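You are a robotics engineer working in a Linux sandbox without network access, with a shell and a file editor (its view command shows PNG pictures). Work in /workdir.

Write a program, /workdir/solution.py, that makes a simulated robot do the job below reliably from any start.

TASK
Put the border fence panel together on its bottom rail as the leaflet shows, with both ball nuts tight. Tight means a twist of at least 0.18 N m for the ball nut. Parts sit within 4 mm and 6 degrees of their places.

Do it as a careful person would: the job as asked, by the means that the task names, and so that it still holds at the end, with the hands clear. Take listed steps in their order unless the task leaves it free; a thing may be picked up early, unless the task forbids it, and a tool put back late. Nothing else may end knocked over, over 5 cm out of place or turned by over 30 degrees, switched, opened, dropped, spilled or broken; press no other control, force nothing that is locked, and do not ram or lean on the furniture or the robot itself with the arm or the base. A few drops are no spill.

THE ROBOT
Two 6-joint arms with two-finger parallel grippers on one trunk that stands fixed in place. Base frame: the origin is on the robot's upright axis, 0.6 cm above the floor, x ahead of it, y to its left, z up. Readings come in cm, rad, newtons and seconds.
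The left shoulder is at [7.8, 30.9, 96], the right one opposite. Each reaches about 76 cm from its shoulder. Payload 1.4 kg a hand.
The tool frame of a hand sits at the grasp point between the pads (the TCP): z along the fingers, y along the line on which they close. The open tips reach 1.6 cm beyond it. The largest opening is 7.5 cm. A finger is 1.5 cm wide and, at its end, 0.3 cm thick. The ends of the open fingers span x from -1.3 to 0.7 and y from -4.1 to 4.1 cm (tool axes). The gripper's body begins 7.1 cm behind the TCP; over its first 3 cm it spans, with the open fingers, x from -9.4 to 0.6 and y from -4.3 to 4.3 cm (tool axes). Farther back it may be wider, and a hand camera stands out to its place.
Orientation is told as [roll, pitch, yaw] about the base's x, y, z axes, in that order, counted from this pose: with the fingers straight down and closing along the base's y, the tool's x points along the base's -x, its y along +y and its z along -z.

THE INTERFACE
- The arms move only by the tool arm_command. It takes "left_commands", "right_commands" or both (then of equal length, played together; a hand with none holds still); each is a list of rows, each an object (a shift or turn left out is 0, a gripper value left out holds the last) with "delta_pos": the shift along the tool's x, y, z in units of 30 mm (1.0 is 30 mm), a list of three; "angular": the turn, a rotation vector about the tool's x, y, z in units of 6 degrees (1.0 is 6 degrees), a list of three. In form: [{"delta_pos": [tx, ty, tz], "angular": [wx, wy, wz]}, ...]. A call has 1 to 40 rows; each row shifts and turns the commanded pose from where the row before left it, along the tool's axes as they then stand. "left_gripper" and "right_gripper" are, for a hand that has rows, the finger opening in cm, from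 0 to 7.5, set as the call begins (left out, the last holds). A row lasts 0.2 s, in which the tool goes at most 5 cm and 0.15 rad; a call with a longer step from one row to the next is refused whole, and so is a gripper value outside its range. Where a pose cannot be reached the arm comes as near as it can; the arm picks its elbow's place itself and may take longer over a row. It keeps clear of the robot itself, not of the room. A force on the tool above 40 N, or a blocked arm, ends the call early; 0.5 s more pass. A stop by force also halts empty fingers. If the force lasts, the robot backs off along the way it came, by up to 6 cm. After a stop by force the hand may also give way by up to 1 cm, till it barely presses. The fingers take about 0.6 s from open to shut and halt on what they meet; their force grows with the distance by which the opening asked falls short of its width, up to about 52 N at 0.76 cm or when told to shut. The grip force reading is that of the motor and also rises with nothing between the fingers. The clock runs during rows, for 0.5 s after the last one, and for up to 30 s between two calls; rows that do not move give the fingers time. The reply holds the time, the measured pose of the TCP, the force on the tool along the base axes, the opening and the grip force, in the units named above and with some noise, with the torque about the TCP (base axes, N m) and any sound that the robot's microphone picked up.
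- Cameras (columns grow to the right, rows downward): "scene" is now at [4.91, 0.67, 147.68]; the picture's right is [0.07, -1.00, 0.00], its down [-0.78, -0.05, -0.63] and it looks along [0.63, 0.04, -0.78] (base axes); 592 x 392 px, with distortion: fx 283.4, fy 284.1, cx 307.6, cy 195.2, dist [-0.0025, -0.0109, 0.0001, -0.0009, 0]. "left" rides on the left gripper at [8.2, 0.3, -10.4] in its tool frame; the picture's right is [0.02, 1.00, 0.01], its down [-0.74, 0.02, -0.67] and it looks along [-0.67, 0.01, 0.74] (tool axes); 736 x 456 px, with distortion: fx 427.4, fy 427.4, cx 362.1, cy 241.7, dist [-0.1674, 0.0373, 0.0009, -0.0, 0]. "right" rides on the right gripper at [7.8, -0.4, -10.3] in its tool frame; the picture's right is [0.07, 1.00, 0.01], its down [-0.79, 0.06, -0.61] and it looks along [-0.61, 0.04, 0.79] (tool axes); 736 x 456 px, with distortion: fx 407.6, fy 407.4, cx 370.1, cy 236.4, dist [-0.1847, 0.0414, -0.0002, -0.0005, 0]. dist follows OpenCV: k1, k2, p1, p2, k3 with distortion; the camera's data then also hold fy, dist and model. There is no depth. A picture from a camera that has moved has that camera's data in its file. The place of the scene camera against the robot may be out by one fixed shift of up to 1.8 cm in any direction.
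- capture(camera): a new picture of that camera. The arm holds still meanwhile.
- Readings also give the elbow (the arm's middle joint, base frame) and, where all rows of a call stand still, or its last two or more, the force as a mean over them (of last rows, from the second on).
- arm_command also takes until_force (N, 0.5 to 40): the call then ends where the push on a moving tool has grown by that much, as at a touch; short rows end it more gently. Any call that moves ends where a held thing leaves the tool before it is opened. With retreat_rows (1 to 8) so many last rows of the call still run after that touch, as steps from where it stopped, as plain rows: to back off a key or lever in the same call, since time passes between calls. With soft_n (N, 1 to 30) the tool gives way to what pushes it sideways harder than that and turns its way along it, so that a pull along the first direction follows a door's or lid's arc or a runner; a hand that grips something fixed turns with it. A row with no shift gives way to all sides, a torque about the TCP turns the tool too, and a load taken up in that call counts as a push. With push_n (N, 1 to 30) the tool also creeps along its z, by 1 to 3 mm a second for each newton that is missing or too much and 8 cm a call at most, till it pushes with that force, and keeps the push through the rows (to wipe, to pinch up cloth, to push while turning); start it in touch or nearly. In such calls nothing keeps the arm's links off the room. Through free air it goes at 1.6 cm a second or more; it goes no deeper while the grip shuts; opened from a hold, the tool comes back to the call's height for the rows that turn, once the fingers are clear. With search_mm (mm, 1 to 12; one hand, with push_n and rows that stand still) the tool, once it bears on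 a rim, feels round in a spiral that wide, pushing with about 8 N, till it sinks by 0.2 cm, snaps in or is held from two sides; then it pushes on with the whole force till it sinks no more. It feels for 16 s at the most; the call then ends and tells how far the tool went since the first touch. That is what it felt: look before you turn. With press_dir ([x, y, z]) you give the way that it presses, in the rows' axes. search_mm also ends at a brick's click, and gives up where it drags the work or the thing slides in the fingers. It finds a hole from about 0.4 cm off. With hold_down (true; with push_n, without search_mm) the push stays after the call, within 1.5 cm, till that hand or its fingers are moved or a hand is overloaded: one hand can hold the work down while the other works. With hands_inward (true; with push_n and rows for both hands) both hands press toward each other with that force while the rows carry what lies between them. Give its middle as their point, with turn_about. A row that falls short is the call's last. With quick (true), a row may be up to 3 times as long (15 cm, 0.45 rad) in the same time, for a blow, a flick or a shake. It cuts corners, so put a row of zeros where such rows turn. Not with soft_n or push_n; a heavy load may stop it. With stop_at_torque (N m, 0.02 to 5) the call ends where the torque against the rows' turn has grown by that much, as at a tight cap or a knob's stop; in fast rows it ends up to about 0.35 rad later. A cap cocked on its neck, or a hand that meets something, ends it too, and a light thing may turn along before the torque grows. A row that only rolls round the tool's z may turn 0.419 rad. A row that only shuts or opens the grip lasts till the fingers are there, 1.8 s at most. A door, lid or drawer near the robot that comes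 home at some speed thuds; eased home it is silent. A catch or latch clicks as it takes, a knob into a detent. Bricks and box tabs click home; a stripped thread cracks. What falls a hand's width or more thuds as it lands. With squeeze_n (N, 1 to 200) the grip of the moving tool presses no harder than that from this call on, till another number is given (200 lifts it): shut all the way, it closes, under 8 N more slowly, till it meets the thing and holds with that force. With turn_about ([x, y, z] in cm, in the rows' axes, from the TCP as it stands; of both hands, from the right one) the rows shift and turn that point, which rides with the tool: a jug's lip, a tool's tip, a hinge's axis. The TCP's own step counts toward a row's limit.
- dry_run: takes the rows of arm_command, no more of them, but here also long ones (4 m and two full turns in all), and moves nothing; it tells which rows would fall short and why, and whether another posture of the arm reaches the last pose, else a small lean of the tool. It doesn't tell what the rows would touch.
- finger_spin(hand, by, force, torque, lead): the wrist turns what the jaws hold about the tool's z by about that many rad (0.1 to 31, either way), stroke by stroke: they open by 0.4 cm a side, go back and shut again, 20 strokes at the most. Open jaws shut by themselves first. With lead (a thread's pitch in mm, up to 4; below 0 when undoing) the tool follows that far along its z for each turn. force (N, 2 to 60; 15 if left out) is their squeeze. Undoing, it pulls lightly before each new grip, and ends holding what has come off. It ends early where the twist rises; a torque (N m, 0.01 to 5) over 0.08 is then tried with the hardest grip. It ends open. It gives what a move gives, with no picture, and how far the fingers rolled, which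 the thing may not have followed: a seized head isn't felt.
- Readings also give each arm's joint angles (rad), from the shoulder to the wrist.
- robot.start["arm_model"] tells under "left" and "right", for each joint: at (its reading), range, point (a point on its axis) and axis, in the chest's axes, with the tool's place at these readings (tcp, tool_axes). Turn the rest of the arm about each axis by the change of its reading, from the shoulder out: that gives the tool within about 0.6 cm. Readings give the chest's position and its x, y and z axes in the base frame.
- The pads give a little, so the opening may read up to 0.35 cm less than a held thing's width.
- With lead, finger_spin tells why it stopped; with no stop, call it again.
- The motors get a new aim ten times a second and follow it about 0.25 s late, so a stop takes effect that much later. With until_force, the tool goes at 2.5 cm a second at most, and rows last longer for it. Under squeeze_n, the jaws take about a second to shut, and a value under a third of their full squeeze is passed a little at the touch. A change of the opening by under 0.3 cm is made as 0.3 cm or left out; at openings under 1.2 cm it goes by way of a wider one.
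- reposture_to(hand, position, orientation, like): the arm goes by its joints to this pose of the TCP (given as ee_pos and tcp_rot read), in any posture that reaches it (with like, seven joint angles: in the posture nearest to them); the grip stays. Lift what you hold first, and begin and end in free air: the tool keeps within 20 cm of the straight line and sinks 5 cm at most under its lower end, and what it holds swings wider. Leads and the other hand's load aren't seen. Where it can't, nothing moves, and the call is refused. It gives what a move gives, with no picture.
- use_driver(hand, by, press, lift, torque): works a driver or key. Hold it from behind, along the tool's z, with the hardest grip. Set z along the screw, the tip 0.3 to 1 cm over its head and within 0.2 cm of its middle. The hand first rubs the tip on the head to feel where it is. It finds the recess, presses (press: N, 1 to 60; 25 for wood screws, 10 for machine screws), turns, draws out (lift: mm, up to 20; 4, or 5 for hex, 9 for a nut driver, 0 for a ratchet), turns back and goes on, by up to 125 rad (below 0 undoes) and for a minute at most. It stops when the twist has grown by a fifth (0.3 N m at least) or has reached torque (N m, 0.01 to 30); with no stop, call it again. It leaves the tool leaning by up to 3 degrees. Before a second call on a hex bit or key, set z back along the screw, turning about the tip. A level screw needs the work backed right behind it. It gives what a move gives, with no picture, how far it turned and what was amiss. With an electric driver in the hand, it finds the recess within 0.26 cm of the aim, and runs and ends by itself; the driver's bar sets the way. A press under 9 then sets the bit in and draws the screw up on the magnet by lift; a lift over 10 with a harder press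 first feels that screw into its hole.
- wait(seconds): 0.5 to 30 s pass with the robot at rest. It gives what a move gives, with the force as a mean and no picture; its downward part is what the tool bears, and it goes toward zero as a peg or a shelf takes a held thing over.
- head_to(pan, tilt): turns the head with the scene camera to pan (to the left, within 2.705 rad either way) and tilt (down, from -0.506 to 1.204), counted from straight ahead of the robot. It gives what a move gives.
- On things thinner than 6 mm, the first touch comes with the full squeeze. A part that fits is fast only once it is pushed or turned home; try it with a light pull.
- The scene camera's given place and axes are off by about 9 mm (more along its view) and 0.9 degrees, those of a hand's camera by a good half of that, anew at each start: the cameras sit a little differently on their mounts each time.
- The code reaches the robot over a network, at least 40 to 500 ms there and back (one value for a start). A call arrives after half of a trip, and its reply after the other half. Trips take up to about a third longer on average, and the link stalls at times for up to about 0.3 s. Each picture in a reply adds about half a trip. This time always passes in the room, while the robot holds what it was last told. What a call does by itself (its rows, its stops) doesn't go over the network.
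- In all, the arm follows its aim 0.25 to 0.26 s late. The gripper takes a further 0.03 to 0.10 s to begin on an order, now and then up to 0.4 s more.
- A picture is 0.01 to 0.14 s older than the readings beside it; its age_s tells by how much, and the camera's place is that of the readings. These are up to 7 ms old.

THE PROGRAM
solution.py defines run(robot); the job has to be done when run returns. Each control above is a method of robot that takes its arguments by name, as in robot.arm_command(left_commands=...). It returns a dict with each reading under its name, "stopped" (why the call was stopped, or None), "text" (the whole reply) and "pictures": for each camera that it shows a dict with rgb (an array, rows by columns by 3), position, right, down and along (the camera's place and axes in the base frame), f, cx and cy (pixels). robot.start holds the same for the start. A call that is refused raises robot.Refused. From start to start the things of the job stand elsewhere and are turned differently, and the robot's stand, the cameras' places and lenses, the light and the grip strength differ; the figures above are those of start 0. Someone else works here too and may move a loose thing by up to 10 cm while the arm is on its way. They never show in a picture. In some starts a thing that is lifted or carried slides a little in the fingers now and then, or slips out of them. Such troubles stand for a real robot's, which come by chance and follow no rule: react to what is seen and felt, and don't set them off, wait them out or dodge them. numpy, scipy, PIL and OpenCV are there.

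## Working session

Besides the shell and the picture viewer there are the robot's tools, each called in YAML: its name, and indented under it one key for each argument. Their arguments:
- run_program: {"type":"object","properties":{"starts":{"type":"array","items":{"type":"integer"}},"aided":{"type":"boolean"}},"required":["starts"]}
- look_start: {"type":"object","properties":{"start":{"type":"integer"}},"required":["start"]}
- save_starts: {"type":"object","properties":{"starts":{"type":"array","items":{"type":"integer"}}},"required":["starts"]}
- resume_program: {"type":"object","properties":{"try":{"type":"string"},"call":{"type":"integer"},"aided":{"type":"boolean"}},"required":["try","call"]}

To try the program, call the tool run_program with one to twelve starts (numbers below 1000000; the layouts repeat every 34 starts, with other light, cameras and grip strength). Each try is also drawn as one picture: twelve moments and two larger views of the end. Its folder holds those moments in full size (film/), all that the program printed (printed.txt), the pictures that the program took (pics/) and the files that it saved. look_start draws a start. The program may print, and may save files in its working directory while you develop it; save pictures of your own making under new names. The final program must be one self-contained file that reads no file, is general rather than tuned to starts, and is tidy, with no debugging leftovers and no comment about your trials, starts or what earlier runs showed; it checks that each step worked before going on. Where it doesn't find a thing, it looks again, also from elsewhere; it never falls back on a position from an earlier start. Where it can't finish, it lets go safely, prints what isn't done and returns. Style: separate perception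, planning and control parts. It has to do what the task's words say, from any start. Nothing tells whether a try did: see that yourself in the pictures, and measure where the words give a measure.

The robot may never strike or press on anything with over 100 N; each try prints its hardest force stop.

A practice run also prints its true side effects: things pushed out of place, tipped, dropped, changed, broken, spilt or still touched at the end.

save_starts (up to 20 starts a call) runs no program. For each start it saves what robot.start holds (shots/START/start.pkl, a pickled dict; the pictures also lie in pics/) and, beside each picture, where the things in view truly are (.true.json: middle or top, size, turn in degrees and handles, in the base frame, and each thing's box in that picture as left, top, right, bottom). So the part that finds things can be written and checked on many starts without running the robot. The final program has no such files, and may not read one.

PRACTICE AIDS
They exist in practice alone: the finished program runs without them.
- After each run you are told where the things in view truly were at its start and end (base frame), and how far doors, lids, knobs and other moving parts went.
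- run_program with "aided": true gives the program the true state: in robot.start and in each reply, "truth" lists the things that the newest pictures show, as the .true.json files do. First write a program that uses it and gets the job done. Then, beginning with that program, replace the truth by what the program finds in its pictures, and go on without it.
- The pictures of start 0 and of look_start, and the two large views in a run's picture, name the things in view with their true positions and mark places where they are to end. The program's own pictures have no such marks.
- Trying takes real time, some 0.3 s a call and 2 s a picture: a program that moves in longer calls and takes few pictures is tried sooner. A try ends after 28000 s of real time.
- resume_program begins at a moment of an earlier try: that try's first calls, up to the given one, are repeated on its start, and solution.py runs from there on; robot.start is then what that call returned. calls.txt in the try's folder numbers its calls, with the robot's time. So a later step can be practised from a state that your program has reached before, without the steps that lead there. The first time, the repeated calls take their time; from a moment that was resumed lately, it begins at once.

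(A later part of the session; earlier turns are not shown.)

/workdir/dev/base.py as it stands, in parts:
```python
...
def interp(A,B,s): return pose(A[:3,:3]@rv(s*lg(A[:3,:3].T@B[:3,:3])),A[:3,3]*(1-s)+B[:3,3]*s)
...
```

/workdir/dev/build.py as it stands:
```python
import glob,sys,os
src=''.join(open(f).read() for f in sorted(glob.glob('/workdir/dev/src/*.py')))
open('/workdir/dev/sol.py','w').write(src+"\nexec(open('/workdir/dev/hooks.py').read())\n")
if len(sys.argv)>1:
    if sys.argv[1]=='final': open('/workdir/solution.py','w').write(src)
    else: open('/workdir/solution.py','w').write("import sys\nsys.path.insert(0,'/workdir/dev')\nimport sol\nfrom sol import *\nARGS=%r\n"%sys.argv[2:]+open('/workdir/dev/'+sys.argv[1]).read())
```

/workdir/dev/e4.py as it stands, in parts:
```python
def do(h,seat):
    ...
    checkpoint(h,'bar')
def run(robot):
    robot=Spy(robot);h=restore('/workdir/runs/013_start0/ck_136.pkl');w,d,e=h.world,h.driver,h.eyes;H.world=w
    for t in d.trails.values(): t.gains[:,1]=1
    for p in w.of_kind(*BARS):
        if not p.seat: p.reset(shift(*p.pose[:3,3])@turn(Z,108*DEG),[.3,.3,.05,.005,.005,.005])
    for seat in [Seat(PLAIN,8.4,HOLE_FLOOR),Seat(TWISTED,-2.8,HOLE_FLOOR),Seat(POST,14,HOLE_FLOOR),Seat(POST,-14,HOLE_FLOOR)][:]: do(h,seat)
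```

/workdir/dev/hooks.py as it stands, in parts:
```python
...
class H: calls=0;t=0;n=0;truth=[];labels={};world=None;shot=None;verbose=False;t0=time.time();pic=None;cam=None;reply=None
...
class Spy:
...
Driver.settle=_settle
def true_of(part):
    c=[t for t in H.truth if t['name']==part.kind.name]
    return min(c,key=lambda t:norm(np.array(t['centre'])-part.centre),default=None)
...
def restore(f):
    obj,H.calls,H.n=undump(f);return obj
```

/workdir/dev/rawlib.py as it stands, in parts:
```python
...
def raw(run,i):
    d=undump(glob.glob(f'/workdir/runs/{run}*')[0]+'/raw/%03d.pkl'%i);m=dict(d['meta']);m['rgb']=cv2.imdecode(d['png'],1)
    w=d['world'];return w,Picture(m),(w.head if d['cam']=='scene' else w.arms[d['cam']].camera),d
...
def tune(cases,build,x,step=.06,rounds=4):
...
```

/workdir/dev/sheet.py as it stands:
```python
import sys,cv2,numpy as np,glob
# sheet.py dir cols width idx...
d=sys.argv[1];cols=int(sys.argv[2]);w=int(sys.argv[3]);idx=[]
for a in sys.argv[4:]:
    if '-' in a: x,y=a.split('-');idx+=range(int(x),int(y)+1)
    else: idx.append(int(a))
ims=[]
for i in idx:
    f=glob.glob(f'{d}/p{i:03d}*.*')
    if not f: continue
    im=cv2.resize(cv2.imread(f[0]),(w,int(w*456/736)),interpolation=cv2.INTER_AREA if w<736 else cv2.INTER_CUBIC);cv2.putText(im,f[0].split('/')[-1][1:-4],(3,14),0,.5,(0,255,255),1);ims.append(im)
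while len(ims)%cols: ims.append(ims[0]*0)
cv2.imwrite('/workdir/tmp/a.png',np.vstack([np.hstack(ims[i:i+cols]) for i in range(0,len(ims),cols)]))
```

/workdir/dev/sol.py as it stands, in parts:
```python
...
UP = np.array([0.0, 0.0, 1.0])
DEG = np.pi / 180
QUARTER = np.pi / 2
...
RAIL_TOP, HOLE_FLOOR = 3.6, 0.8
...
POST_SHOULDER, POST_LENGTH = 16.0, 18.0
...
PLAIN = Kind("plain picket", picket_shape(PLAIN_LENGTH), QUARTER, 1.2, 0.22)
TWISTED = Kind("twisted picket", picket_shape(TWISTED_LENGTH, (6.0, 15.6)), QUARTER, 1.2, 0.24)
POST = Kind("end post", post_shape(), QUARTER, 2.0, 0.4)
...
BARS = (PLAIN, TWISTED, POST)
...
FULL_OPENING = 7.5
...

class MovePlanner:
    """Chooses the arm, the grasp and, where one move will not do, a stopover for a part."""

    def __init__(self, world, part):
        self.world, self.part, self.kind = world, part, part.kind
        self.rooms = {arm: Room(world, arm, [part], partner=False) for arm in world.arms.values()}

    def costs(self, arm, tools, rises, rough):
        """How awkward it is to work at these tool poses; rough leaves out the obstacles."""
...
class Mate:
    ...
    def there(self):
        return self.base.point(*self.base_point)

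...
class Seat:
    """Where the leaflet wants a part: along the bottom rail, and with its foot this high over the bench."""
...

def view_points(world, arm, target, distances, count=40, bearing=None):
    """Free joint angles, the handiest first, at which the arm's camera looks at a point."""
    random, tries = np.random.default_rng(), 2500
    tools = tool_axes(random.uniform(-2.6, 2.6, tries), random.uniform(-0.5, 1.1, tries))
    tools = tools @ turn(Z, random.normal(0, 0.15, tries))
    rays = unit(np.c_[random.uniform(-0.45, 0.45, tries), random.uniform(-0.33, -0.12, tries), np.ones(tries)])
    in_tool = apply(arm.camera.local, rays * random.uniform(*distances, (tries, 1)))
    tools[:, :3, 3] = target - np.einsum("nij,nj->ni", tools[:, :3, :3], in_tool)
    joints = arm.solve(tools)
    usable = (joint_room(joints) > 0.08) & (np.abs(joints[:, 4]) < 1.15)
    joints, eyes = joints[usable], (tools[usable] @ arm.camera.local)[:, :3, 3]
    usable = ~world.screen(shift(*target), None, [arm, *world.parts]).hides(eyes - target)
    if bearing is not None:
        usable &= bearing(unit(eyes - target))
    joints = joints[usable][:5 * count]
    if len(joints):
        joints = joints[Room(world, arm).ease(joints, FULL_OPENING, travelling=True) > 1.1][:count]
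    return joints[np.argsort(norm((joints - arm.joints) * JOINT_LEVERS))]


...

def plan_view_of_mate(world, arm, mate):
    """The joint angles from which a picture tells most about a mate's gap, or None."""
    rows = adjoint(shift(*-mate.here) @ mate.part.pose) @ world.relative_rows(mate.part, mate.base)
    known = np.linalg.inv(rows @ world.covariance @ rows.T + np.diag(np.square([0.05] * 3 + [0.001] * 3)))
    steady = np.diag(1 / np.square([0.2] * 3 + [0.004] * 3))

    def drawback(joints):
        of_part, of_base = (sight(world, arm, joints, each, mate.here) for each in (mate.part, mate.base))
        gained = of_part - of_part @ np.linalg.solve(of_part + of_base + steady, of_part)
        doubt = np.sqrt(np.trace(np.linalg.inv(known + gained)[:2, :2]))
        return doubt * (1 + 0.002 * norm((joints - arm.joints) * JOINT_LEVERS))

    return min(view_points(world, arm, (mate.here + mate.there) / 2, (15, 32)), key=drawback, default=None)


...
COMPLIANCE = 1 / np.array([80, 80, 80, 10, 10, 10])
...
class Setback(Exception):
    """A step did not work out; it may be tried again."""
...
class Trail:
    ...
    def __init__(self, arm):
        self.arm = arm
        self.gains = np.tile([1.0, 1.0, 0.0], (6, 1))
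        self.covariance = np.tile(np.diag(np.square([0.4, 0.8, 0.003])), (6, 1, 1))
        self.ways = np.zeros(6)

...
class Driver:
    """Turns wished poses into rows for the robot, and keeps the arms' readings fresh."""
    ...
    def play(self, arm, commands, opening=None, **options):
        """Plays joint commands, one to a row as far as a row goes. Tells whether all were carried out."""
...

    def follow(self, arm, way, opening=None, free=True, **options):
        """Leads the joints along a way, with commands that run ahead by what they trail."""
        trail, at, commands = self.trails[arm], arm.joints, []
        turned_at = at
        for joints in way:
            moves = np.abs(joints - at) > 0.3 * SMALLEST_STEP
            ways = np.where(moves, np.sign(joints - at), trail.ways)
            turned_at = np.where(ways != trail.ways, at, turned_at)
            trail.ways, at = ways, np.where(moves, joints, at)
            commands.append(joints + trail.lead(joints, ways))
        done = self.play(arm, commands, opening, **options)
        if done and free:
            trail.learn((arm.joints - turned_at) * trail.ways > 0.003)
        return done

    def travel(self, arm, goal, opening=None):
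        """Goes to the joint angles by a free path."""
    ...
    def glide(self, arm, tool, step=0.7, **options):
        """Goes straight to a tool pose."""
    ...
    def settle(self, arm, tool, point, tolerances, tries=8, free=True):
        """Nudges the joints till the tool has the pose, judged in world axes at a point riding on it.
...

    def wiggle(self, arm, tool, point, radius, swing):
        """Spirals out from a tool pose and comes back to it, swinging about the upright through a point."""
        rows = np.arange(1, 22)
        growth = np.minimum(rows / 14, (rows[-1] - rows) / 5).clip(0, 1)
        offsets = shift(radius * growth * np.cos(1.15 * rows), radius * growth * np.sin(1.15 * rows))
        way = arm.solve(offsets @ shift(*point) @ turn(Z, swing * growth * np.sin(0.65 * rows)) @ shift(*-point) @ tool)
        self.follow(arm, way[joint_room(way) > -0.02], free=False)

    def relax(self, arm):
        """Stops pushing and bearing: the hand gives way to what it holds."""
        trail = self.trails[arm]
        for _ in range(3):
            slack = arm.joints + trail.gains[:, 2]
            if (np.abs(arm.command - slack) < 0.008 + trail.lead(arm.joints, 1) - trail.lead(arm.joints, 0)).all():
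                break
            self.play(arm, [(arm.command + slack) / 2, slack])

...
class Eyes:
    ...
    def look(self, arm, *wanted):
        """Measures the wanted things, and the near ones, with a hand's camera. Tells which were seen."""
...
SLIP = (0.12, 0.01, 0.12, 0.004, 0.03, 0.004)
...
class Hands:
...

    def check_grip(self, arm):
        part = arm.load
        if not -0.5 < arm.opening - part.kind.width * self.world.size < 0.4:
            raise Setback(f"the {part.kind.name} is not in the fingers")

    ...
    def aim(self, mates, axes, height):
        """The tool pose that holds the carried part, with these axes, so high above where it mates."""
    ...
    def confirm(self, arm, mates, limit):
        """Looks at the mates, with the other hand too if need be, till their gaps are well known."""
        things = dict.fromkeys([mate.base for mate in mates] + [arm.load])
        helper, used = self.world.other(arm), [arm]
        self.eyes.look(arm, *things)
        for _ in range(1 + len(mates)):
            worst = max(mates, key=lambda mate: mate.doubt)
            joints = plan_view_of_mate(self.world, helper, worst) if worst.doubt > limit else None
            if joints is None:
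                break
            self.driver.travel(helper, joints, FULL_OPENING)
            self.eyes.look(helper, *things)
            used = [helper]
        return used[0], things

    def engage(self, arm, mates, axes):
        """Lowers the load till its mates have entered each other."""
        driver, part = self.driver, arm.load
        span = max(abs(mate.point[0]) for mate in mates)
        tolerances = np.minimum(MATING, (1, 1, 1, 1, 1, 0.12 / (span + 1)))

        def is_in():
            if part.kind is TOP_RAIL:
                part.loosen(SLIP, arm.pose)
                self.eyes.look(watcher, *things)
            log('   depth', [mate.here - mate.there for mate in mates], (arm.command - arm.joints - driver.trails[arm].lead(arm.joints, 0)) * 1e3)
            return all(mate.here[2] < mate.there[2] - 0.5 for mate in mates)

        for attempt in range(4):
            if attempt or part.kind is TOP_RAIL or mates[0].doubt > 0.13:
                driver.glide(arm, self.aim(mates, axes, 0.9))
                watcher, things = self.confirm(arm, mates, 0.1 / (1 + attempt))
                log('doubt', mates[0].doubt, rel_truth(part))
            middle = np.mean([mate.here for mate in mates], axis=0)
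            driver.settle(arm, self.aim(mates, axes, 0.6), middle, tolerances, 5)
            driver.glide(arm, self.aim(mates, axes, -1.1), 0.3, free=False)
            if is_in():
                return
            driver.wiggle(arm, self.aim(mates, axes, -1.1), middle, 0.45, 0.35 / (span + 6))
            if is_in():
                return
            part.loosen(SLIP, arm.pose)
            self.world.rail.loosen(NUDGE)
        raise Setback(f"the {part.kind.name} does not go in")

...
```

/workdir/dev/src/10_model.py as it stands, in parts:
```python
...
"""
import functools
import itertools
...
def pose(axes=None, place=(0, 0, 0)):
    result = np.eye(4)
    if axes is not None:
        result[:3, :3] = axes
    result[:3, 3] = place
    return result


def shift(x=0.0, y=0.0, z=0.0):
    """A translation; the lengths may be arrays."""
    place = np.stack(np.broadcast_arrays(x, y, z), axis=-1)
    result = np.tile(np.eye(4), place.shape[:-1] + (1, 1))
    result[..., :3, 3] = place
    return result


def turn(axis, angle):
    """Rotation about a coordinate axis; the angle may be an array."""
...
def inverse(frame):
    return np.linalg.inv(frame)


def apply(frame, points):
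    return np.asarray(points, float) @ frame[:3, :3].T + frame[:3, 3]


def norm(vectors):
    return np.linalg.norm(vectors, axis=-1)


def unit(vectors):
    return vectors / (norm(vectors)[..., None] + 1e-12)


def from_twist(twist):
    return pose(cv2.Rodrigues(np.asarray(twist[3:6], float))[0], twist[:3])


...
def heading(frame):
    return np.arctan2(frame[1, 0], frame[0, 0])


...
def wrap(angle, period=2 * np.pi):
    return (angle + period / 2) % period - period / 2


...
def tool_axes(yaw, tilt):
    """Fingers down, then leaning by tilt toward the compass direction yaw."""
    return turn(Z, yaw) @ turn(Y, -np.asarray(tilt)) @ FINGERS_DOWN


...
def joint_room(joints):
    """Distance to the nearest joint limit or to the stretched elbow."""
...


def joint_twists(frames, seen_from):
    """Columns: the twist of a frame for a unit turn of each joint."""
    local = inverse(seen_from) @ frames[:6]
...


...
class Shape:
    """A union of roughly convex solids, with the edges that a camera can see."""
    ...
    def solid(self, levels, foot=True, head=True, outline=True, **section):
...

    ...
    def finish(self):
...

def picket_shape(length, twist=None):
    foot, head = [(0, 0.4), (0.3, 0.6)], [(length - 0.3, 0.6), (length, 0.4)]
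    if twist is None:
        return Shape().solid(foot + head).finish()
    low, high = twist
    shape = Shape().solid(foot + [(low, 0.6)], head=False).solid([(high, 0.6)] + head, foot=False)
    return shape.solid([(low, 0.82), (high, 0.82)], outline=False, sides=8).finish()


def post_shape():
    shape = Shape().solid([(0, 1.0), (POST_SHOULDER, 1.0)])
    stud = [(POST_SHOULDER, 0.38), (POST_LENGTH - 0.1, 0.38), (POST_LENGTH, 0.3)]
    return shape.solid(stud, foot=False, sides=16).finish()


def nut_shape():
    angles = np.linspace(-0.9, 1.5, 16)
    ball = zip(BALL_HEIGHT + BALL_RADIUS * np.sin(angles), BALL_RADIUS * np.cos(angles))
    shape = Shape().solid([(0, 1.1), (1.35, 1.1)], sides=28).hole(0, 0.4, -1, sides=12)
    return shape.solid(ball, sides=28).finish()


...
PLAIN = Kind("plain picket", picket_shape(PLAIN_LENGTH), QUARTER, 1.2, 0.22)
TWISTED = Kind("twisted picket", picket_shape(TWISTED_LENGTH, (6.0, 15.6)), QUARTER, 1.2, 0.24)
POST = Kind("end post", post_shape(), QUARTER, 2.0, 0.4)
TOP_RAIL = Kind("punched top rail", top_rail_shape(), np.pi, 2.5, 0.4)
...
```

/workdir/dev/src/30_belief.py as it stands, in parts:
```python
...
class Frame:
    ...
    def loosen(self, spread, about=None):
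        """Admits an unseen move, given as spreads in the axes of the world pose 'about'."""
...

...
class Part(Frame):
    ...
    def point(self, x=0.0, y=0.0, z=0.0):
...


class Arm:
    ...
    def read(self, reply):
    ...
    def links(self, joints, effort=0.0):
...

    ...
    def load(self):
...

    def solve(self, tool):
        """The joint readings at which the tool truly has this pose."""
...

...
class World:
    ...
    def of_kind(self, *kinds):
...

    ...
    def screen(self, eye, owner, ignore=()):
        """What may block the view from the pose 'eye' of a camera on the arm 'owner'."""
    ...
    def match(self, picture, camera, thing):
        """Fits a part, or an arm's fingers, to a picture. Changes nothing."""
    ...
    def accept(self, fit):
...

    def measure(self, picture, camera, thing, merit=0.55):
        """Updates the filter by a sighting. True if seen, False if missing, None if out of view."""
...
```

```bash
cd /workdir; head -72 runs/017_start0/printed.txt | cut -c1-200; python3 dev/sheet.py runs/017_start0 3 640 36-44
```

```text
[136 0] move plain picket right [57.89 16.58 83.92] 0.22047844244919235 hold [ 0.    0.38 16.47] tilt 70.00000000002085
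[140 199] pic 25 right pl:0.85/6 pl:0.78/2 tw:0.96/0 po:0.81/3
[143 202]    settle 3 1.33 [-0.29 -0.15  0.02] -> [ 0.06  0.04 -0.39] F [0.9 0.4 1.4]
[146 206]    settle 2 0.38 [ 0.17 -0.02  0.09] -> [-0.03  0.03 -0.01] F [-2.5 -1.2 -0.4]
[150 211] gap 1.16 effort [ -1.99 -38.79 -27.65 -24.35  -5.     0.01] [1.   1.07 1.11 0.83 1.87 1.39]
[154 216] pic 26 right pl:0.95/1 tw:0.85/4
[157 225] pic 27 left bo:0.96/9 sh:0.71/3 !sh:0.66/8 sh:0.85/1 fi:0.86/2
[160 228] doubt 0.08460300177757128 true [ 8.34 -0.06 15.9 ] yaw 0 tilt 0 | believed [ 8.39 -0.07 15.91] yaw 0.1 lean 0.3
[160 228] pic 28 left bo:0.85/2 sh:0.94/1 pl:0.98/4 !sh:0.56/3 sh:0.84/1 tw:0.94/6 fi:0.84/1
[163 230]    settle 3 0.51 [ 0.14  0.1  -0.22] -> [ 0.04 -0.01 -0.09] F [-0.8  0.7 -0.6]
[164 232]    depth [array([-0.12,  0.02, -1.12])] [  1.32  13.91  10.46 -11.86   5.16  -3.59]
[164 232]    settle 0 0.87 [ 0.04 -0.07  0.02] -> [ 0.04 -0.07  0.02] F [ 0.2 -1.3 -0.2]
[165 234]    depth [array([-0.03, -0.01, -1.  ])] [-3.8  15.88  9.79 -9.99  3.72 12.29]
[166 236]    down true [ 8.35  0.04 10.94] yaw 0 tilt 0 | believed [ 8.39  0.14 10.87] yaw 0.1 lean 0.6 effort [  2.66   8.57   6.02 -58.45  -7.18  10.48] [1.   1.31 0.43 0.9  1.85 1.54]
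[171 241] 8.4 true [ 8.45  0.03 10.94] yaw 0 tilt 0 | believed [ 8.52  0.08 11.01] yaw 0.5 lean 0.3
[171 241] pic 29 left bo:0.86/0 pl:0.94/3 !sh:0.57/2 sh:0.81/0 !sh:0.17/0 tw:0.89/6 fi:0.86/1
[171 241] CHECKPOINT bar real 65s
[171 241] move twisted picket left [53.99 26.96 84.95] 0.21015423124495744 hold [ 0.    0.34 16.84] tilt 58.03190552479362
[174 246] pic 30 left tw:0.94/0 pl:0.92/2 !po:0.60/1 !po:0.68/22
[175 247]    settle 1 0.88 [ 0.18  0.3  -0.19] -> [ 0.02  0.   -0.24] F [-0.1  0.   3. ]
[178 251]    settle 2 0.87 [-0.12  0.12  0.03] -> [-0.07  0.06  0.06] F [-3.6  1.1  1.1]
[182 256] gap 1.16 effort [  4.71 -26.77 -23.9  -28.41  -3.95   9.52] [1.   1.02 0.88 1.   0.87 0.99]
[187 267] pic 31 left 
[190 272] pic 32 right bo:0.99/2 sh:0.68/3 tw:0.99/1 !sh:0.59/0 !sh:0.59/3 pl:0.92/2 fi:0.80/2
[193 277] doubt 0.030664415428821326 true [-3.05  0.02 16.71] yaw 0 tilt 0 | believed [-3.09  0.1  16.73] yaw 0.1 lean 0.4
[193 277] pic 33 right bo:0.95/2 sh:0.59/5 tw:0.96/3 sh:0.93/2 !sh:0.73/9 tw:0.77/10 pl:0.96/10 fi:1.00/0 pu:0.92/20
[194 278]    settle 1 0.67 [ 0.   -0.34 -0.05] -> [ 0.   -0.04 -0.04] F [ 4.  -2.  -2.1]
[195 280]    depth [array([-0.02,  0.09, -1.5 ])] [  1.97   5.26  27.05 -19.43  10.24 -11.71]
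[198 283]    settle 3 0.90 [ 0.03 -0.06  0.39] -> [-0.05  0.04 -0.2 ] F [ 4.1 -2.2 -1.4]
[199 285]    depth [array([-0.11, -0.01, -1.37])] [-1.4  15.66  9.92 -5.72 -6.89 -0.42]
[200 287]    down true [-2.75 -0.02 11.95] yaw 0 tilt 0 | believed [-2.75  0.03 11.9 ] yaw -0.0 lean 0.3 effort [  1.91   3.51  21.22 -57.92 -20.62   0.45] [1.   1.01 1.04 1.01 1.04 1.03]
[205 291] -2.8 true [-2.75 -0.02 11.95] yaw 0 tilt 0 | believed [-2.83  0.11 11.94] yaw -0.1 lean 0.3
[205 291] pic 34 right bo:0.95/0 sh:0.80/2 sh:0.94/1 !sh:0.74/11 tw:0.84/7 pl:0.97/5 fi:1.00/0 pu:0.94/18
[205 291] CHECKPOINT bar real 129s
[205 291] move end post right [47.41 17.9  83.28] 0.0752786060340659 hold [ 0.    0.34 13.08] tilt 57.97936779946512
[209 307] pic 35 right po:0.86/28 pl:0.81/13 po:0.90/13
[211 309]    settle 2 0.99 [-0.37 -0.18  0.19] -> [-0.05  0.02  0.26] F [ 3.5  6.3 -0.3]
[216 314]    settle 4 1.38 [-0.4  -0.34 -0.27] -> [-0.16 -0.02 -0.04] F [-2.  -1.6  1.5]
[220 319] gap 1.91 effort [  3.55 -38.76  -4.29 -18.5  -10.98   7.29] [1.   0.81 0.16 0.67 2.01 0.98]
[223 327] pic 36 right po:0.94/1 fi:0.85/0 tw:0.93/1 tw:0.71/1 pl:0.92/4 pu:0.93/1
[226 336] doubt 0.03788050311179155 true [13.98  0.26 14.08] yaw 1 tilt 1 | believed [13.94  0.3  14.14] yaw 0.4 lean 1.0
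[226 336] pic 37 left bo:0.85/0 po:0.88/14 !sh:0.55/2 tw:0.99/8 sh:0.74/8 !tw:0.34/5 pl:0.98/26 fi:0.80/3
[230 339]    settle 4 0.83 [-0.45 -0.1  -0.92] -> [-0.07 -0.03  0.12] F [-0.7 -0.3 -0.3]
[231 341]    depth [array([1.25, 0.03, 0.06])] [ 2.53 20.72 21.13 11.13 -2.51 -4.55]
[232 346]    depth [array([1.39, 0.24, 0.04])] [-1.08 18.83 -3.99 28.22  1.74  5.88]
[235 348] pic 38 right po:0.93/2 fi:0.97/0 tw:0.90/0 tw:0.84/20 pl:0.97/7 pu:0.91/5
[238 350] doubt 0.04854653816144859 true [13.77  0.18 13.77] yaw 1 tilt 1 | believed [13.77  0.18 13.78] yaw -0.1 lean 0.4
[238 350] pic 39 left bo:0.71/3 po:0.76/0 sh:0.78/4 !sh:0.07/0 tw:0.86/13 pl:0.85/8 fi:0.90/0
[240 352]    settle 2 0.59 [-0.21 -0.24 -0.57] -> [ 0.02 -0.    0.1 ] F [-4.2 -0.3 -2.3]
[241 354]    depth [array([ 0.63,  0.14, -0.03])] [  0.56  29.33  19.48 -14.96   9.05   8.1 ]
[242 359]    depth [array([ 0.76,  0.17, -0.55])] [-0.4  14.43 -7.97 12.99  0.99  6.09]
[243 361]    down true [13.98  0.26 10.33] yaw 0 tilt 2 | believed [14.01  0.58 10.33] yaw -0.3 lean 1.5 effort [ -5.91   6.25  11.11 -27.38  14.94   6.17] [1.   0.47 0.13 0.38 1.93 0.97]
[248 366] 14 true [14.06  0.05 10.23] yaw 0 tilt 0 | believed [14.    0.55 10.28] yaw -0.3 lean 1.4
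[248 366] pic 40 left bo:0.88/1 sh:0.86/1 sh:0.80/2 !sh:0.09/0 tw:0.90/12 pl:0.90/4 fi:0.90/1
[248 366] CHECKPOINT bar real 226s
[248 366] move end post left [45.18 25.53 83.28] 0.014928160852238574 hold [-0.    0.22 13.19] tilt 34.1904164673468
[251 372] pic 41 left po:0.95/18 pl:0.91/3
[252 373]    settle 1 0.74 [-0.39 -0.18 -0.1 ] -> [-0.14 -0.09 -0.02] F [2.5 0.7 0.4]
[254 376]    settle 1 0.49 [0.14 0.2  0.09] -> [-0.    0.02  0.05] F [-1.2 -0.9  0.2]
[258 381] gap 1.91 effort [  5.55 -20.75 -17.96  -0.62  -1.88  -0.32] [1.   0.85 0.88 0.81 0.95 1.2 ]
[262 386] pic 42 left po:0.99/3 tw:0.94/21
[265 391] pic 43 right bo:0.99/2 sh:0.97/2 sh:0.99/2 !tw:0.87/71 fi:0.93/2
[268 394] doubt 0.05357415901549692 true [-13.62   0.21  13.97] yaw 1 tilt 1 | believed [-13.8    0.4   13.94] yaw -0.0 lean 0.9
[268 394] pic 44 right bo:0.94/1 po:0.90/15 sh:0.80/5 tw:0.89/34
[272 397]    settle 4 0.66 [-0.54  0.22 -0.73] -> [-0.02  0.01  0.19] F [-1.5  1.  -0.7]
[273 399]    depth [array([ 0.45, -0.3 , -0.03])] [ -1.43  18.3   44.19 -24.53   1.3   -8.66]
[274 404]    depth [array([ 0.57, -0.64, -0.02])] [ 3.13 -3.05 27.77 -3.48 -6.24  3.19]
[277 406] pic 45 left po:0.98/2 tw:0.94/3
Traceback (most recent call last):
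```

View /workdir/tmp/a.png

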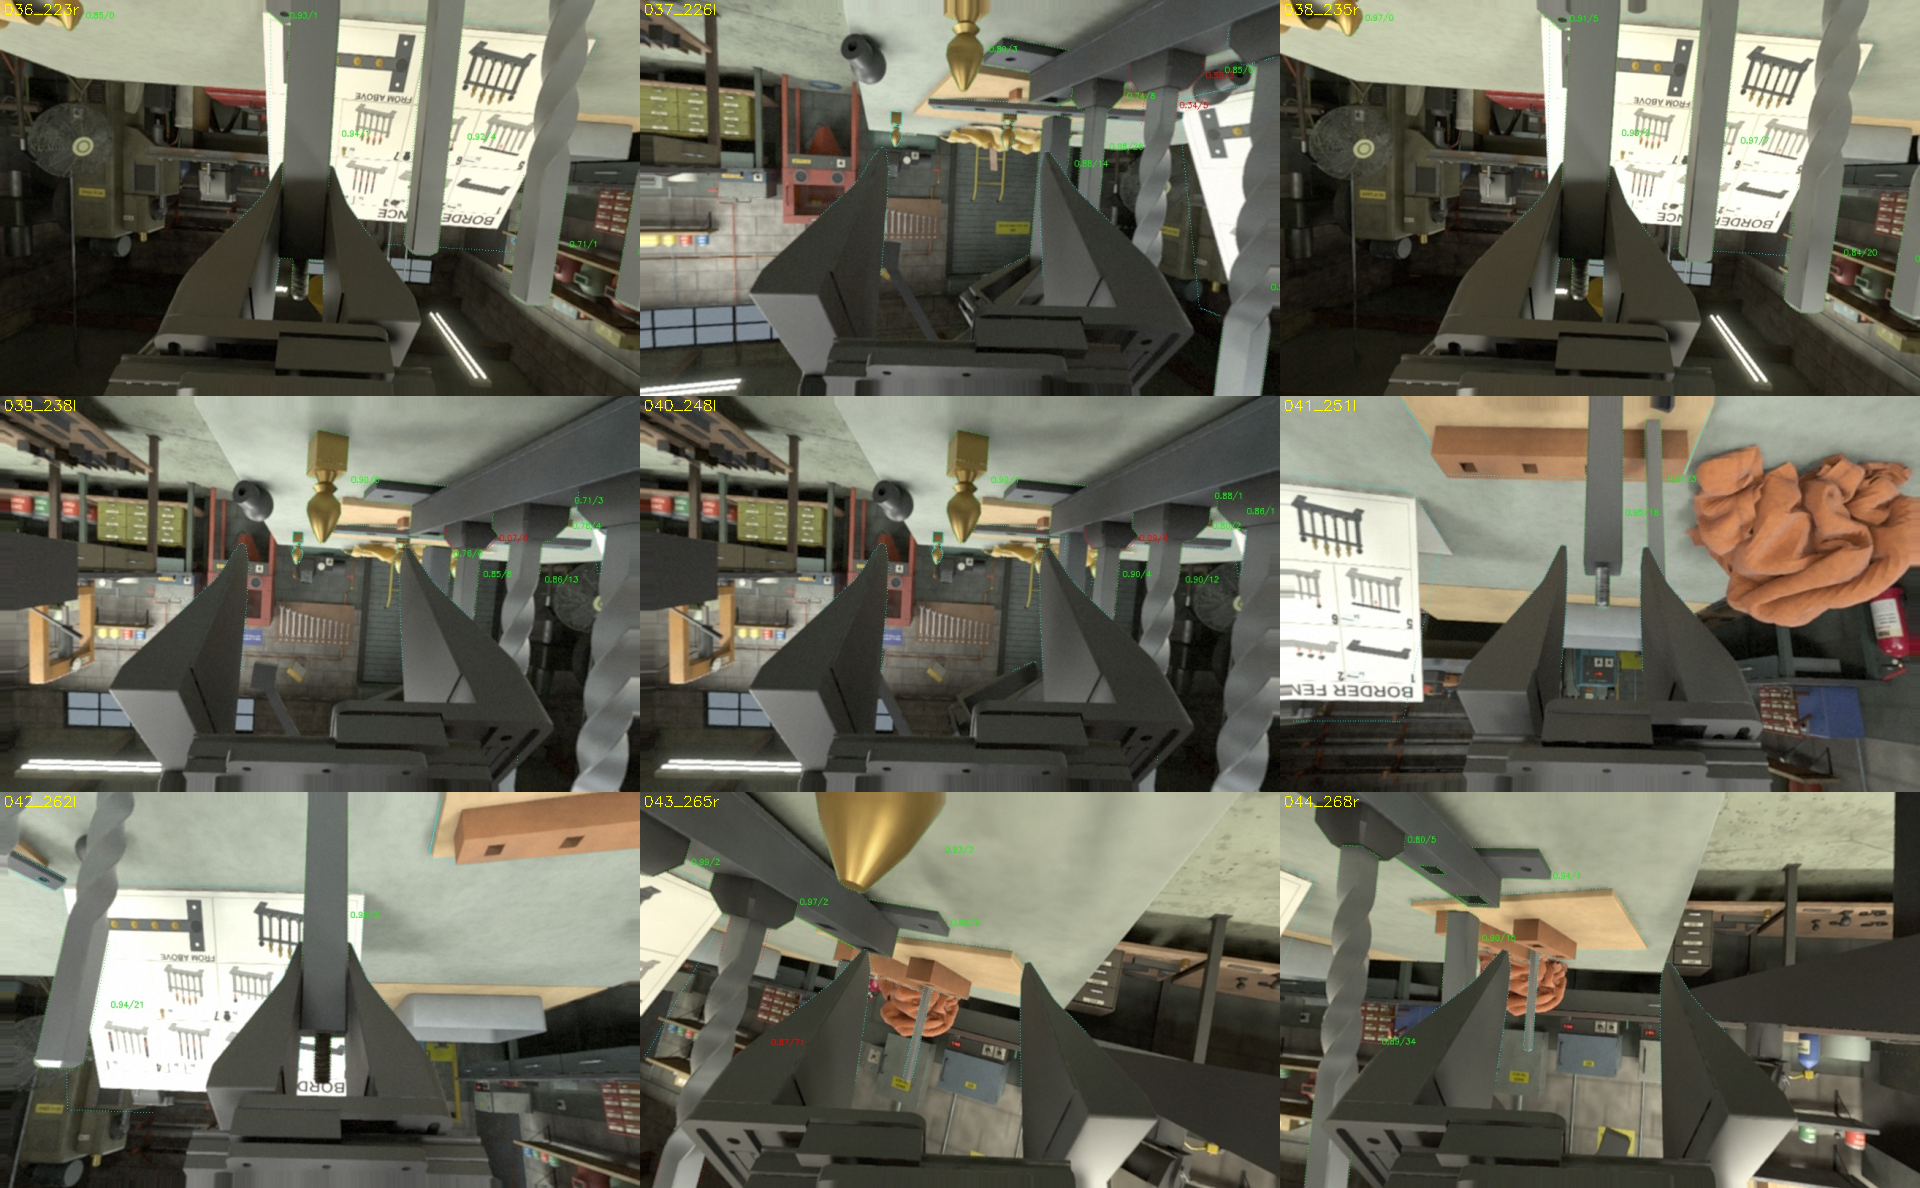

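```bash
cd /workdir; cat > tmp/q.py <<'E'
import sys;sys.path.insert(0,'/workdir/dev')
from rawlib import *
for i in (33,35,37,38,41,42,43,44):
    w,pic,cam,d=raw('017',i);print('pic',i,d['cam'],'k %.4f'%w.size)
    for p in [w.rail]+w.of_kind(*BARS):
        if norm(p.centre-cam.pose[:3,3])>42: continue
        f=w.match(pic,cam,p)
        if f:
            sd=np.sqrt(np.diag(f.rows@w.covariance@f.rows.T+f.floor));sc=np.array([1,1,1,1/DEG,1/DEG,1/DEG,100])
            if f.surprise>10: print('  ',p.kind.name,p.seat and p.seat.x,'%.2f %.0f'%(f.support,f.surprise),f.change*sc,sd*sc,'bias^2 %.0f'%(f.surprise-f.change@np.linalg.solve(f.rows@w.covariance@f.rows.T+f.floor,f.change)))
            if f.merit>.7:w.accept(f)
print([t for t in d['truth'] if t['name']=='bottom rail'])
E
OMP_NUM_THREADS=1 python3 tmp/q.py
```

```text
pic 33 right k 0.9898
   twisted picket 2.8 0.80 11 [-0.06 -0.04 -0.    0.16  0.17 -5.99 -0.06] [0.07 0.13 0.09 0.18 0.15 2.89 0.25] bias^2 4
   plain picket 8.4 0.96 10 [ 0.04  0.04  0.02  0.24 -0.16 -9.81 -0.03] [0.09 0.07 0.09 0.18 0.18 4.25 0.24] bias^2 2
pic 35 right k 0.9895
   end post None 0.87 33 [-0.29  0.17 -0.1   0.12  0.03 -2.68 -0.01] [0.12 0.13 0.08 0.2  0.19 1.43 0.24] bias^2 17
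pic 37 left k 0.9891
   end post None 0.88 15 [-0.1  -0.02 -0.   -0.04  0.    6.32 -0.11] [0.14 0.17 0.06 0.62 0.16 2.43 0.24] bias^2 7
pic 38 right k 0.9894
   twisted picket 2.8 0.84 17 [-0.33 -0.26  0.1  -0.02  0.08  5.65 -0.02] [0.15 0.13 0.09 0.14 0.17 2.35 0.24] bias^2 5
pic 41 left k 0.9890
   end post None 0.95 36 [-0.15  0.52 -0.12 -0.37 -0.15  0.5  -0.18] [0.1  0.21 0.1  0.28 0.19 1.59 0.24] bias^2 18
pic 42 left k 0.9889
   twisted picket -2.8 0.94 21 [ 0.12 -0.27 -0.03  0.14 -0.18 -8.5  -0.1 ] [0.15 0.14 0.14 0.19 0.22 2.65 0.24] bias^2 3
pic 43 right k 0.9887
   twisted picket -2.8 0.68 60 [ 0.32  0.25  0.07 -0.04  0.03 -9.91 -0.25] [0.08 0.09 0.06 0.13 0.15 2.54 0.24] bias^2 28
pic 44 right k 0.9889
   twisted picket -2.8 0.89 34 [  0.23   0.18  -0.    -0.03   0.1  -10.33  -0.13] [0.08 0.09 0.06 0.13 0.15 2.6  0.24] bias^2 8
   end post None 0.89 14 [ 0.1  -0.24 -0.01 -0.82  0.02 -6.16 -0.07] [0.14 0.17 0.08 0.59 0.17 2.29 0.24] bias^2 4
[{'name': 'bottom rail', 'centre': [50.9, -12.8, 75.2], 'size': [31.6, 12.8, 3.6], 'yaw': -84.0, 'tilt': 0, 'foot_top_z': [73.4, 76.9]}]
```

```bash
cd /workdir; cat > tmp/q.py <<'E'
import sys;sys.path.insert(0,'/workdir/dev')
from rawlib import *
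ims=[]
for run,i,x,y,r in (('017',42,80,340,50),('017',43,160,190,80),('017',44,250,150,45),('017',37,565,150,40),('017',41,445,230,45),('017',38,690,380,45),('013',19,345,200,80),('013',25,715,270,80)):
    w,pic,cam,d=raw(run,i);s=200/r
    im=cv2.warpAffine(pic.rgb[:,:,::-1].copy(),np.float32([[s,0,200-s*x],[0,s,200-s*y]]),(400,400),flags=cv2.INTER_CUBIC).clip(0,255);ims.append((255*(im/255)**.7).astype(np.uint8))
cv2.imwrite('tmp/a.png',np.vstack([np.hstack(ims[:4]),np.hstack(ims[4:])]))
print([(t['name'],t['size'],t['foot_top_z']) for t in raw('017',44)[3]['truth']])
E
OMP_NUM_THREADS=1 python3 tmp/q.py
```

```text
[('bottom rail', [31.6, 12.8, 3.6], [73.4, 76.9]), ('picket shoe', [2.8, 2.8, 1.7], [76.9, 78.6]), ('plain picket', [1.2, 1.2, 19.3], [74.3, 93.6]), ('bud finial', [2.2, 2.2, 5.9], [74.3, 80.2]), ('picket shoe', [2.8, 2.8, 1.7], [76.9, 78.6]), ('twisted picket', [1.6, 1.6, 21.2], [74.6, 95.8]), ('bud finial', [2.2, 2.2, 5.9], [73.4, 79.3]), ('picket shoe', [2.8, 2.8, 1.7], [76.9, 78.6]), ('twisted picket', [1.6, 1.6, 21.2], [74.6, 95.8]), ('bud finial', [2.2, 2.2, 5.9], [74.3, 80.2]), ('plain picket', [1.2, 1.2, 19.3], [74.6, 93.8]), ('bud finial', [2.2, 2.2, 5.9], [73.4, 79.3]), ('end post', [2.0, 2.0, 17.8], [78.3, 96.1]), ('end post', [2.0, 2.0, 17.8], [74.6, 92.4]), ('punched top rail', [30.6, 2.5, 0.8], [74.2, 76.8]), ('ball nut', [3.1, 3.1, 4.2], [72.6, 77.1])]
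```

View /workdir/tmp/a.png

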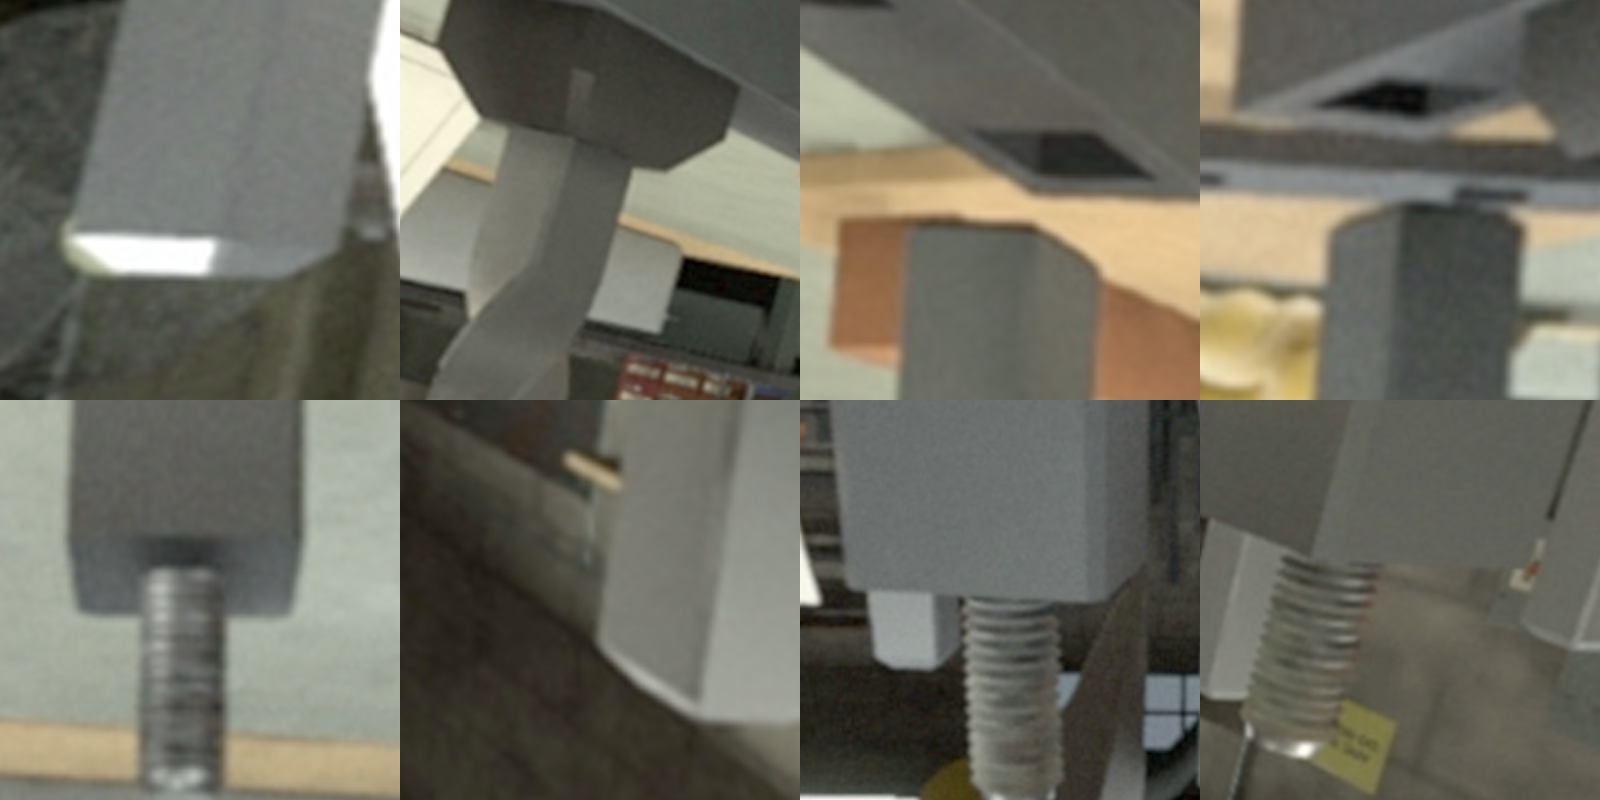

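```bash
cd /workdir; cat > tmp/q.py <<'E'
import sys;sys.path.insert(0,'/workdir/dev')
from rawlib import *
def cases(kind):
    out=[]
    for run,idx in (('013',[19,22,23]),('017',range(25,46))):
      for i in idx:
        w,pic,cam,d=raw(run,i);w.measure(pic,cam,w.rail)
        for p in w.of_kind(kind):
            if norm(p.centre-cam.pose[:3,3])<26 and w.measure(pic,cam,p,.3):
                T=p.pose
                if not isinstance(p.parent,Arm): T=T@turn(Z,wrap((-84 if p.seat else 108)*DEG-heading(T),QUARTER))
                out.append((pic,inverse(cam.pose)@T,w.size,np.diag(np.square((.2,.2,.15,.006,.006,.02,.001))),w.screen(cam.pose,cam.parent,[p])))
    print(len(out));return out
def pk(L,tw=None):
    def b(h,bev,ch,ci,lo=0,hi=0):
        s=dict(bevel=max(bev,.001)/h);foot,head=[(0,h-ci),(ch,h)],[(L-ch,h),(L,h-ci)]
        if not tw: return Shape().solid(foot+head,**s).finish()
        return Shape().solid(foot+[(5.6,h)],head=False,**s).solid([(16,h)]+head,foot=False,**s).solid([(5.6,.82),(16,.82)],outline=False,sides=8).finish()
    return b
def po(h,bev,r,ci):
    return Shape().solid([(0,h-ci),(max(ci,.01),h),(16,h)],bevel=max(bev,.001)/h).solid([(16,r),(17.9,r),(18,r-.1)],foot=False,sides=16).finish()
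if sys.argv[1]=='a':
    tune(cases(PLAIN),pk(19.5),[.6,.06,.15,.15],.03,3)
else:
    tune(cases(POST),po,[1,.1,.38,.03],.03,3)
    tune(cases(TWISTED),pk(21.5,1),[.6,.06,.15,.15],.03,3)
E
export OMP_NUM_THREADS=1; python3 tmp/q.py a > tmp/o1 & python3 tmp/q.py b; wait; cat tmp/o1
```

```text
12
0.4152552662847538
[1.0, 0.13, 0.38, 0.03] 0.3887154727760944
[1.0, 0.13, 0.38, 0.048] 0.3834103903581185
[1.0, 0.13, 0.38, 0.058] 0.3802185672755829
22
0.3206924517705228
[0.6, 0.06, 0.18, 0.18] 0.27646506146426725
[0.6, 0.06, 0.18, 0.18] 0.27646506146426725
[0.6, 0.06, 0.18, 0.18] 0.27646506146426725
8
0.2525654896066949
[0.6, 0.06, 0.15, 0.18] 0.2481812447783905
[0.6, 0.06, 0.15, 0.18] 0.2481812447783905
[0.6, 0.06, 0.15, 0.18] 0.2481812447783905
```

```bash
cd /workdir/dev; python3 - <<'E'
def edit(p,*pairs):
    s=open(p).read()
    for a,b in zip(pairs[::2],pairs[1::2]):
        assert s.count(a)==1,(p,a,s.count(a));s=s.replace(a,b)
    open(p,'w').write(s)
open('ed.py','w').write('''import glob
def edit(p,*pairs):
    p=glob.glob('/workdir/dev/src/'+p+'*')[0] if p[0].isdigit() else '/workdir/dev/'+p
    s=open(p).read()
    for a,b in zip(pairs[::2],pairs[1::2]):
        if isinstance(a,tuple):
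            assert s.count(a[0])==1,(p,a,s.count(a[0]));i=s.index(a[0]);j=s.index(a[1],i+1) if a[1] else len(s);s=s[:i]+b+s[j:]
        else:
            assert s.count(a)==1,(p,a,s.count(a));s=s.replace(a,b)
    open(p,'w').write(s)
''')
from ed import edit
edit('10',("def picket_shape","def nut_shape"),'''def picket_shape(length, twist=None):
    foot, head = [(0, 0.42), (0.18, 0.6)], [(length - 0.18, 0.6), (length, 0.42)]
    if twist is None:
        return Shape().solid(foot + head, bevel=0.1).finish()
    low, high = twist
    shape = Shape().solid(foot + [(low, 0.6)], head=False, bevel=0.1).solid([(high, 0.6)] + head, foot=False, bevel=0.1)
    return shape.solid([(low, 0.82), (high, 0.82)], outline=False, sides=8).finish()


def post_shape():
    shape = Shape().solid([(0, 1.0), (POST_SHOULDER, 1.0)], bevel=0.13)
    stud = [(POST_SHOULDER, 0.38), (POST_LENGTH - 0.1, 0.38), (POST_LENGTH, 0.3)]
    return shape.solid(stud, foot=False, sides=16).finish()


''',"(6.0, 15.6)","(5.6, 16.0)","2.0, 0.4)","2.0, 0.15)")
edit('60',"np.square([0.4, 0.8, 0.003])","np.square([0.4, 0.3, 0.003])",
'''    def follow(self, arm, way, opening=None, free=True, **options):
        """Leads the joints along a way, with commands that run ahead by what they trail."""''',
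'''    def follow(self, arm, way, opening=None, free=True, strain=0.0, **options):
        """Leads the joints along a way, with commands that run ahead by what they trail and by the strain."""''',
"done = self.play(arm, commands, opening, **options)","done = self.play(arm, np.add(commands, strain), opening, **options)",
("    def wiggle(","    def relax("),'''    def press(self, arm, tools, point, forces):
        """Goes through the tool poses while a point that rides on the tool pushes with these forces (N)."""
        riding, way = apply(inverse(arm.pose), point), arm.solve(tools)
        if joint_room(way).min() < -0.02:
            raise Setback(f"the {arm.name} arm cannot reach that far")
        levers = np.array([joint_twists(arm.links(joints), shift(*apply(tool, riding)))[:3] / 100
                           for joints, tool in zip(way, tools)])
        torques = (levers * np.broadcast_to(forces, (len(way), 3))[..., None]).sum(axis=1)
        self.follow(arm, way, free=False, strain=torques * COMPLIANCE)

''')
edit('55',("def view_points(","    in_tool = apply"),'''def view_points(world, arm, target, distances, count=40, bearing=None):
    """Free joint angles, the handiest first, at which the arm's camera looks between its fingers at a point."""
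    random, tries = np.random.default_rng(), 2500
    tools = tool_axes(random.uniform(-2.6, 2.6, tries), random.uniform(-0.5, 1.1, tries))
    tools = tools @ turn(Z, random.normal(0, 0.15, tries))
    rays = unit(np.c_[random.uniform(-0.14, 0.14, tries), random.uniform(-0.33, -0.05, tries), np.ones(tries)])
''',
'''"""The joint angles from which a picture tells most about a mate's gap, or None."""''','''"""Joint angles from which a picture tells much about a mate's gap, the best first."""''',
"def plan_view_of_mate","def views_of_mate",
'''    return min(view_points(world, arm, (mate.here + mate.there) / 2, (15, 32)), key=drawback, default=None)''',
'''    target = (mate.here + mate.there) / 2
    return sorted(view_points(world, arm, target, (15, 34), bearing=lambda way: way[:, 2] > 0.2), key=drawback)''')
edit('50','''class MovePlanner:''','''def swung(tool, point, axis, angles):
    """The tool pose turned by each of the angles about an axis through a point."""
    swings = np.array([from_twist(np.r_[0, 0, 0, angle * axis]) for angle in angles])
    return shift(*point) @ swings @ shift(*-point) @ tool


def spiral(tool, point, radius, swing):
    """Tool poses that spiral out from this one and back, swinging about the upright through a point."""
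    rows = np.arange(1, 25)
    growth = np.minimum(rows / 17, (rows[-1] - rows) / 5).clip(0, 1)
    offsets = shift(radius * growth * np.cos(1.0 * rows), radius * growth * np.sin(1.0 * rows))
    return offsets @ swung(tool, point, UP, swing * growth * np.sin(0.6 * rows))


def corner_first(tool, point, diagonal):
    """Tool poses that dip one corner of a blunt foot into its hole, slide it home and set it upright."""
    rows = np.arange(20)
    along = np.interp(rows, (4, 10), (-0.4, 0.05))
    height = np.interp(rows, (0, 4, 12, 19), (0.7, 0, 0, -0.4))
    tilt = np.interp(rows, (10, 17), (0.13, 0))
    return shift(*(np.outer(diagonal, along) + np.outer(UP, height))) @ swung(tool, point, np.cross(UP, diagonal), tilt)


class MovePlanner:''')
edit('70',("            joints = plan_view_of_mate","            self.eyes.look(helper"),'''            if worst.doubt < limit or not self.go_to_any(helper, views_of_mate(self.world, helper, worst)):
                break
''',
"    def check_grip(",'''    def go_to_any(self, arm, views):
        """Takes the open hand to the first of the view points that it can get to."""
        for joints in views[:3]:
            with contextlib.suppress(Setback):
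                self.driver.travel(arm, joints, FULL_OPENING)
                return True
        return False

    def check_grip(''',
("            driver.settle(arm, self.aim(mates, axes, 0.6), middle","            part.loosen(SLIP, arm.pose)\n            self.world.rail"),'''            if part.kind is POST:
                diagonal = self.world.rail.pose[:3, :2] @ (np.sign(mates[0].base_point[0]), -(-1) ** attempt) / 2 ** 0.5
                tools = corner_first(self.aim(mates, axes, 0), mates[0].there, diagonal)
                driver.glide(arm, tools[0])
                driver.settle(arm, tools[0], middle(), tolerances, 5)
                driver.press(arm, tools, middle(), np.outer(np.arange(len(tools)) > 6, 1.5 * diagonal)
                             - np.outer(np.arange(len(tools)) > 2, 2 * UP))
            else:
                driver.settle(arm, self.aim(mates, axes, 0.6), middle(), tolerances, 5)
                heights = np.linspace(0.5, -0.5, 6)
                driver.press(arm, shift(z=heights) @ self.aim(mates, axes, 0), middle(), np.outer(heights < -0.2, -2 * UP))
            if is_in():
                return
            tool = self.aim(mates, axes, -0.4)
            driver.press(arm, spiral(tool, middle(), 0.35, 0.3 / (span + 6)), middle(), -2.5 * UP)
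            if is_in():
                return
''',
'''            middle = np.mean([mate.here for mate in mates], axis=0)
''','',
'''        def is_in():''','''        def middle():
            return np.mean([mate.here for mate in mates], axis=0)

        def is_in():''',"mate.there[2] - 0.5 for","mate.there[2] - 0.4 for")
edit('10',"import functools","import contextlib\nimport functools")
edit('hooks.py',"def true_of(part):",'''_p=Driver.play
def _play(s,arm,*a,**k):
    r=_p(s,arm,*a,**k)
    with open('joints.txt','a') as f: print(H.calls,'%.1f'%H.t,arm.name,arm.load.kind.name.replace(' ','_') if arm.load else '-',arm.opening,*['%.4f'%x for x in np.r_[arm.joints,arm.command-arm.joints,s.trails[arm].ways,arm.force,arm.moment]],file=f)
    return r
Driver.play=_play
def true_of(part):''')
edit('e4.py',("def run(robot)",None),'''def run(robot):
    robot=Spy(robot);h=restore('/workdir/runs/017_start0/ck_205.pkl');w,d,e=h.world,h.driver,h.eyes;H.world=w
    for t in d.trails.values(): t.gains[:,1]=1;t.covariance[:,1]=t.covariance[:,:,1]=0;t.covariance[:,1,1]=.05
    for seat in [Seat(POST,14,HOLE_FLOOR),Seat(POST,-14,HOLE_FLOOR),Seat(PLAIN,-8.4,HOLE_FLOOR)][:]: do(h,seat)
''')
E
python3 build.py e4.py
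```

```text
(no output)
```

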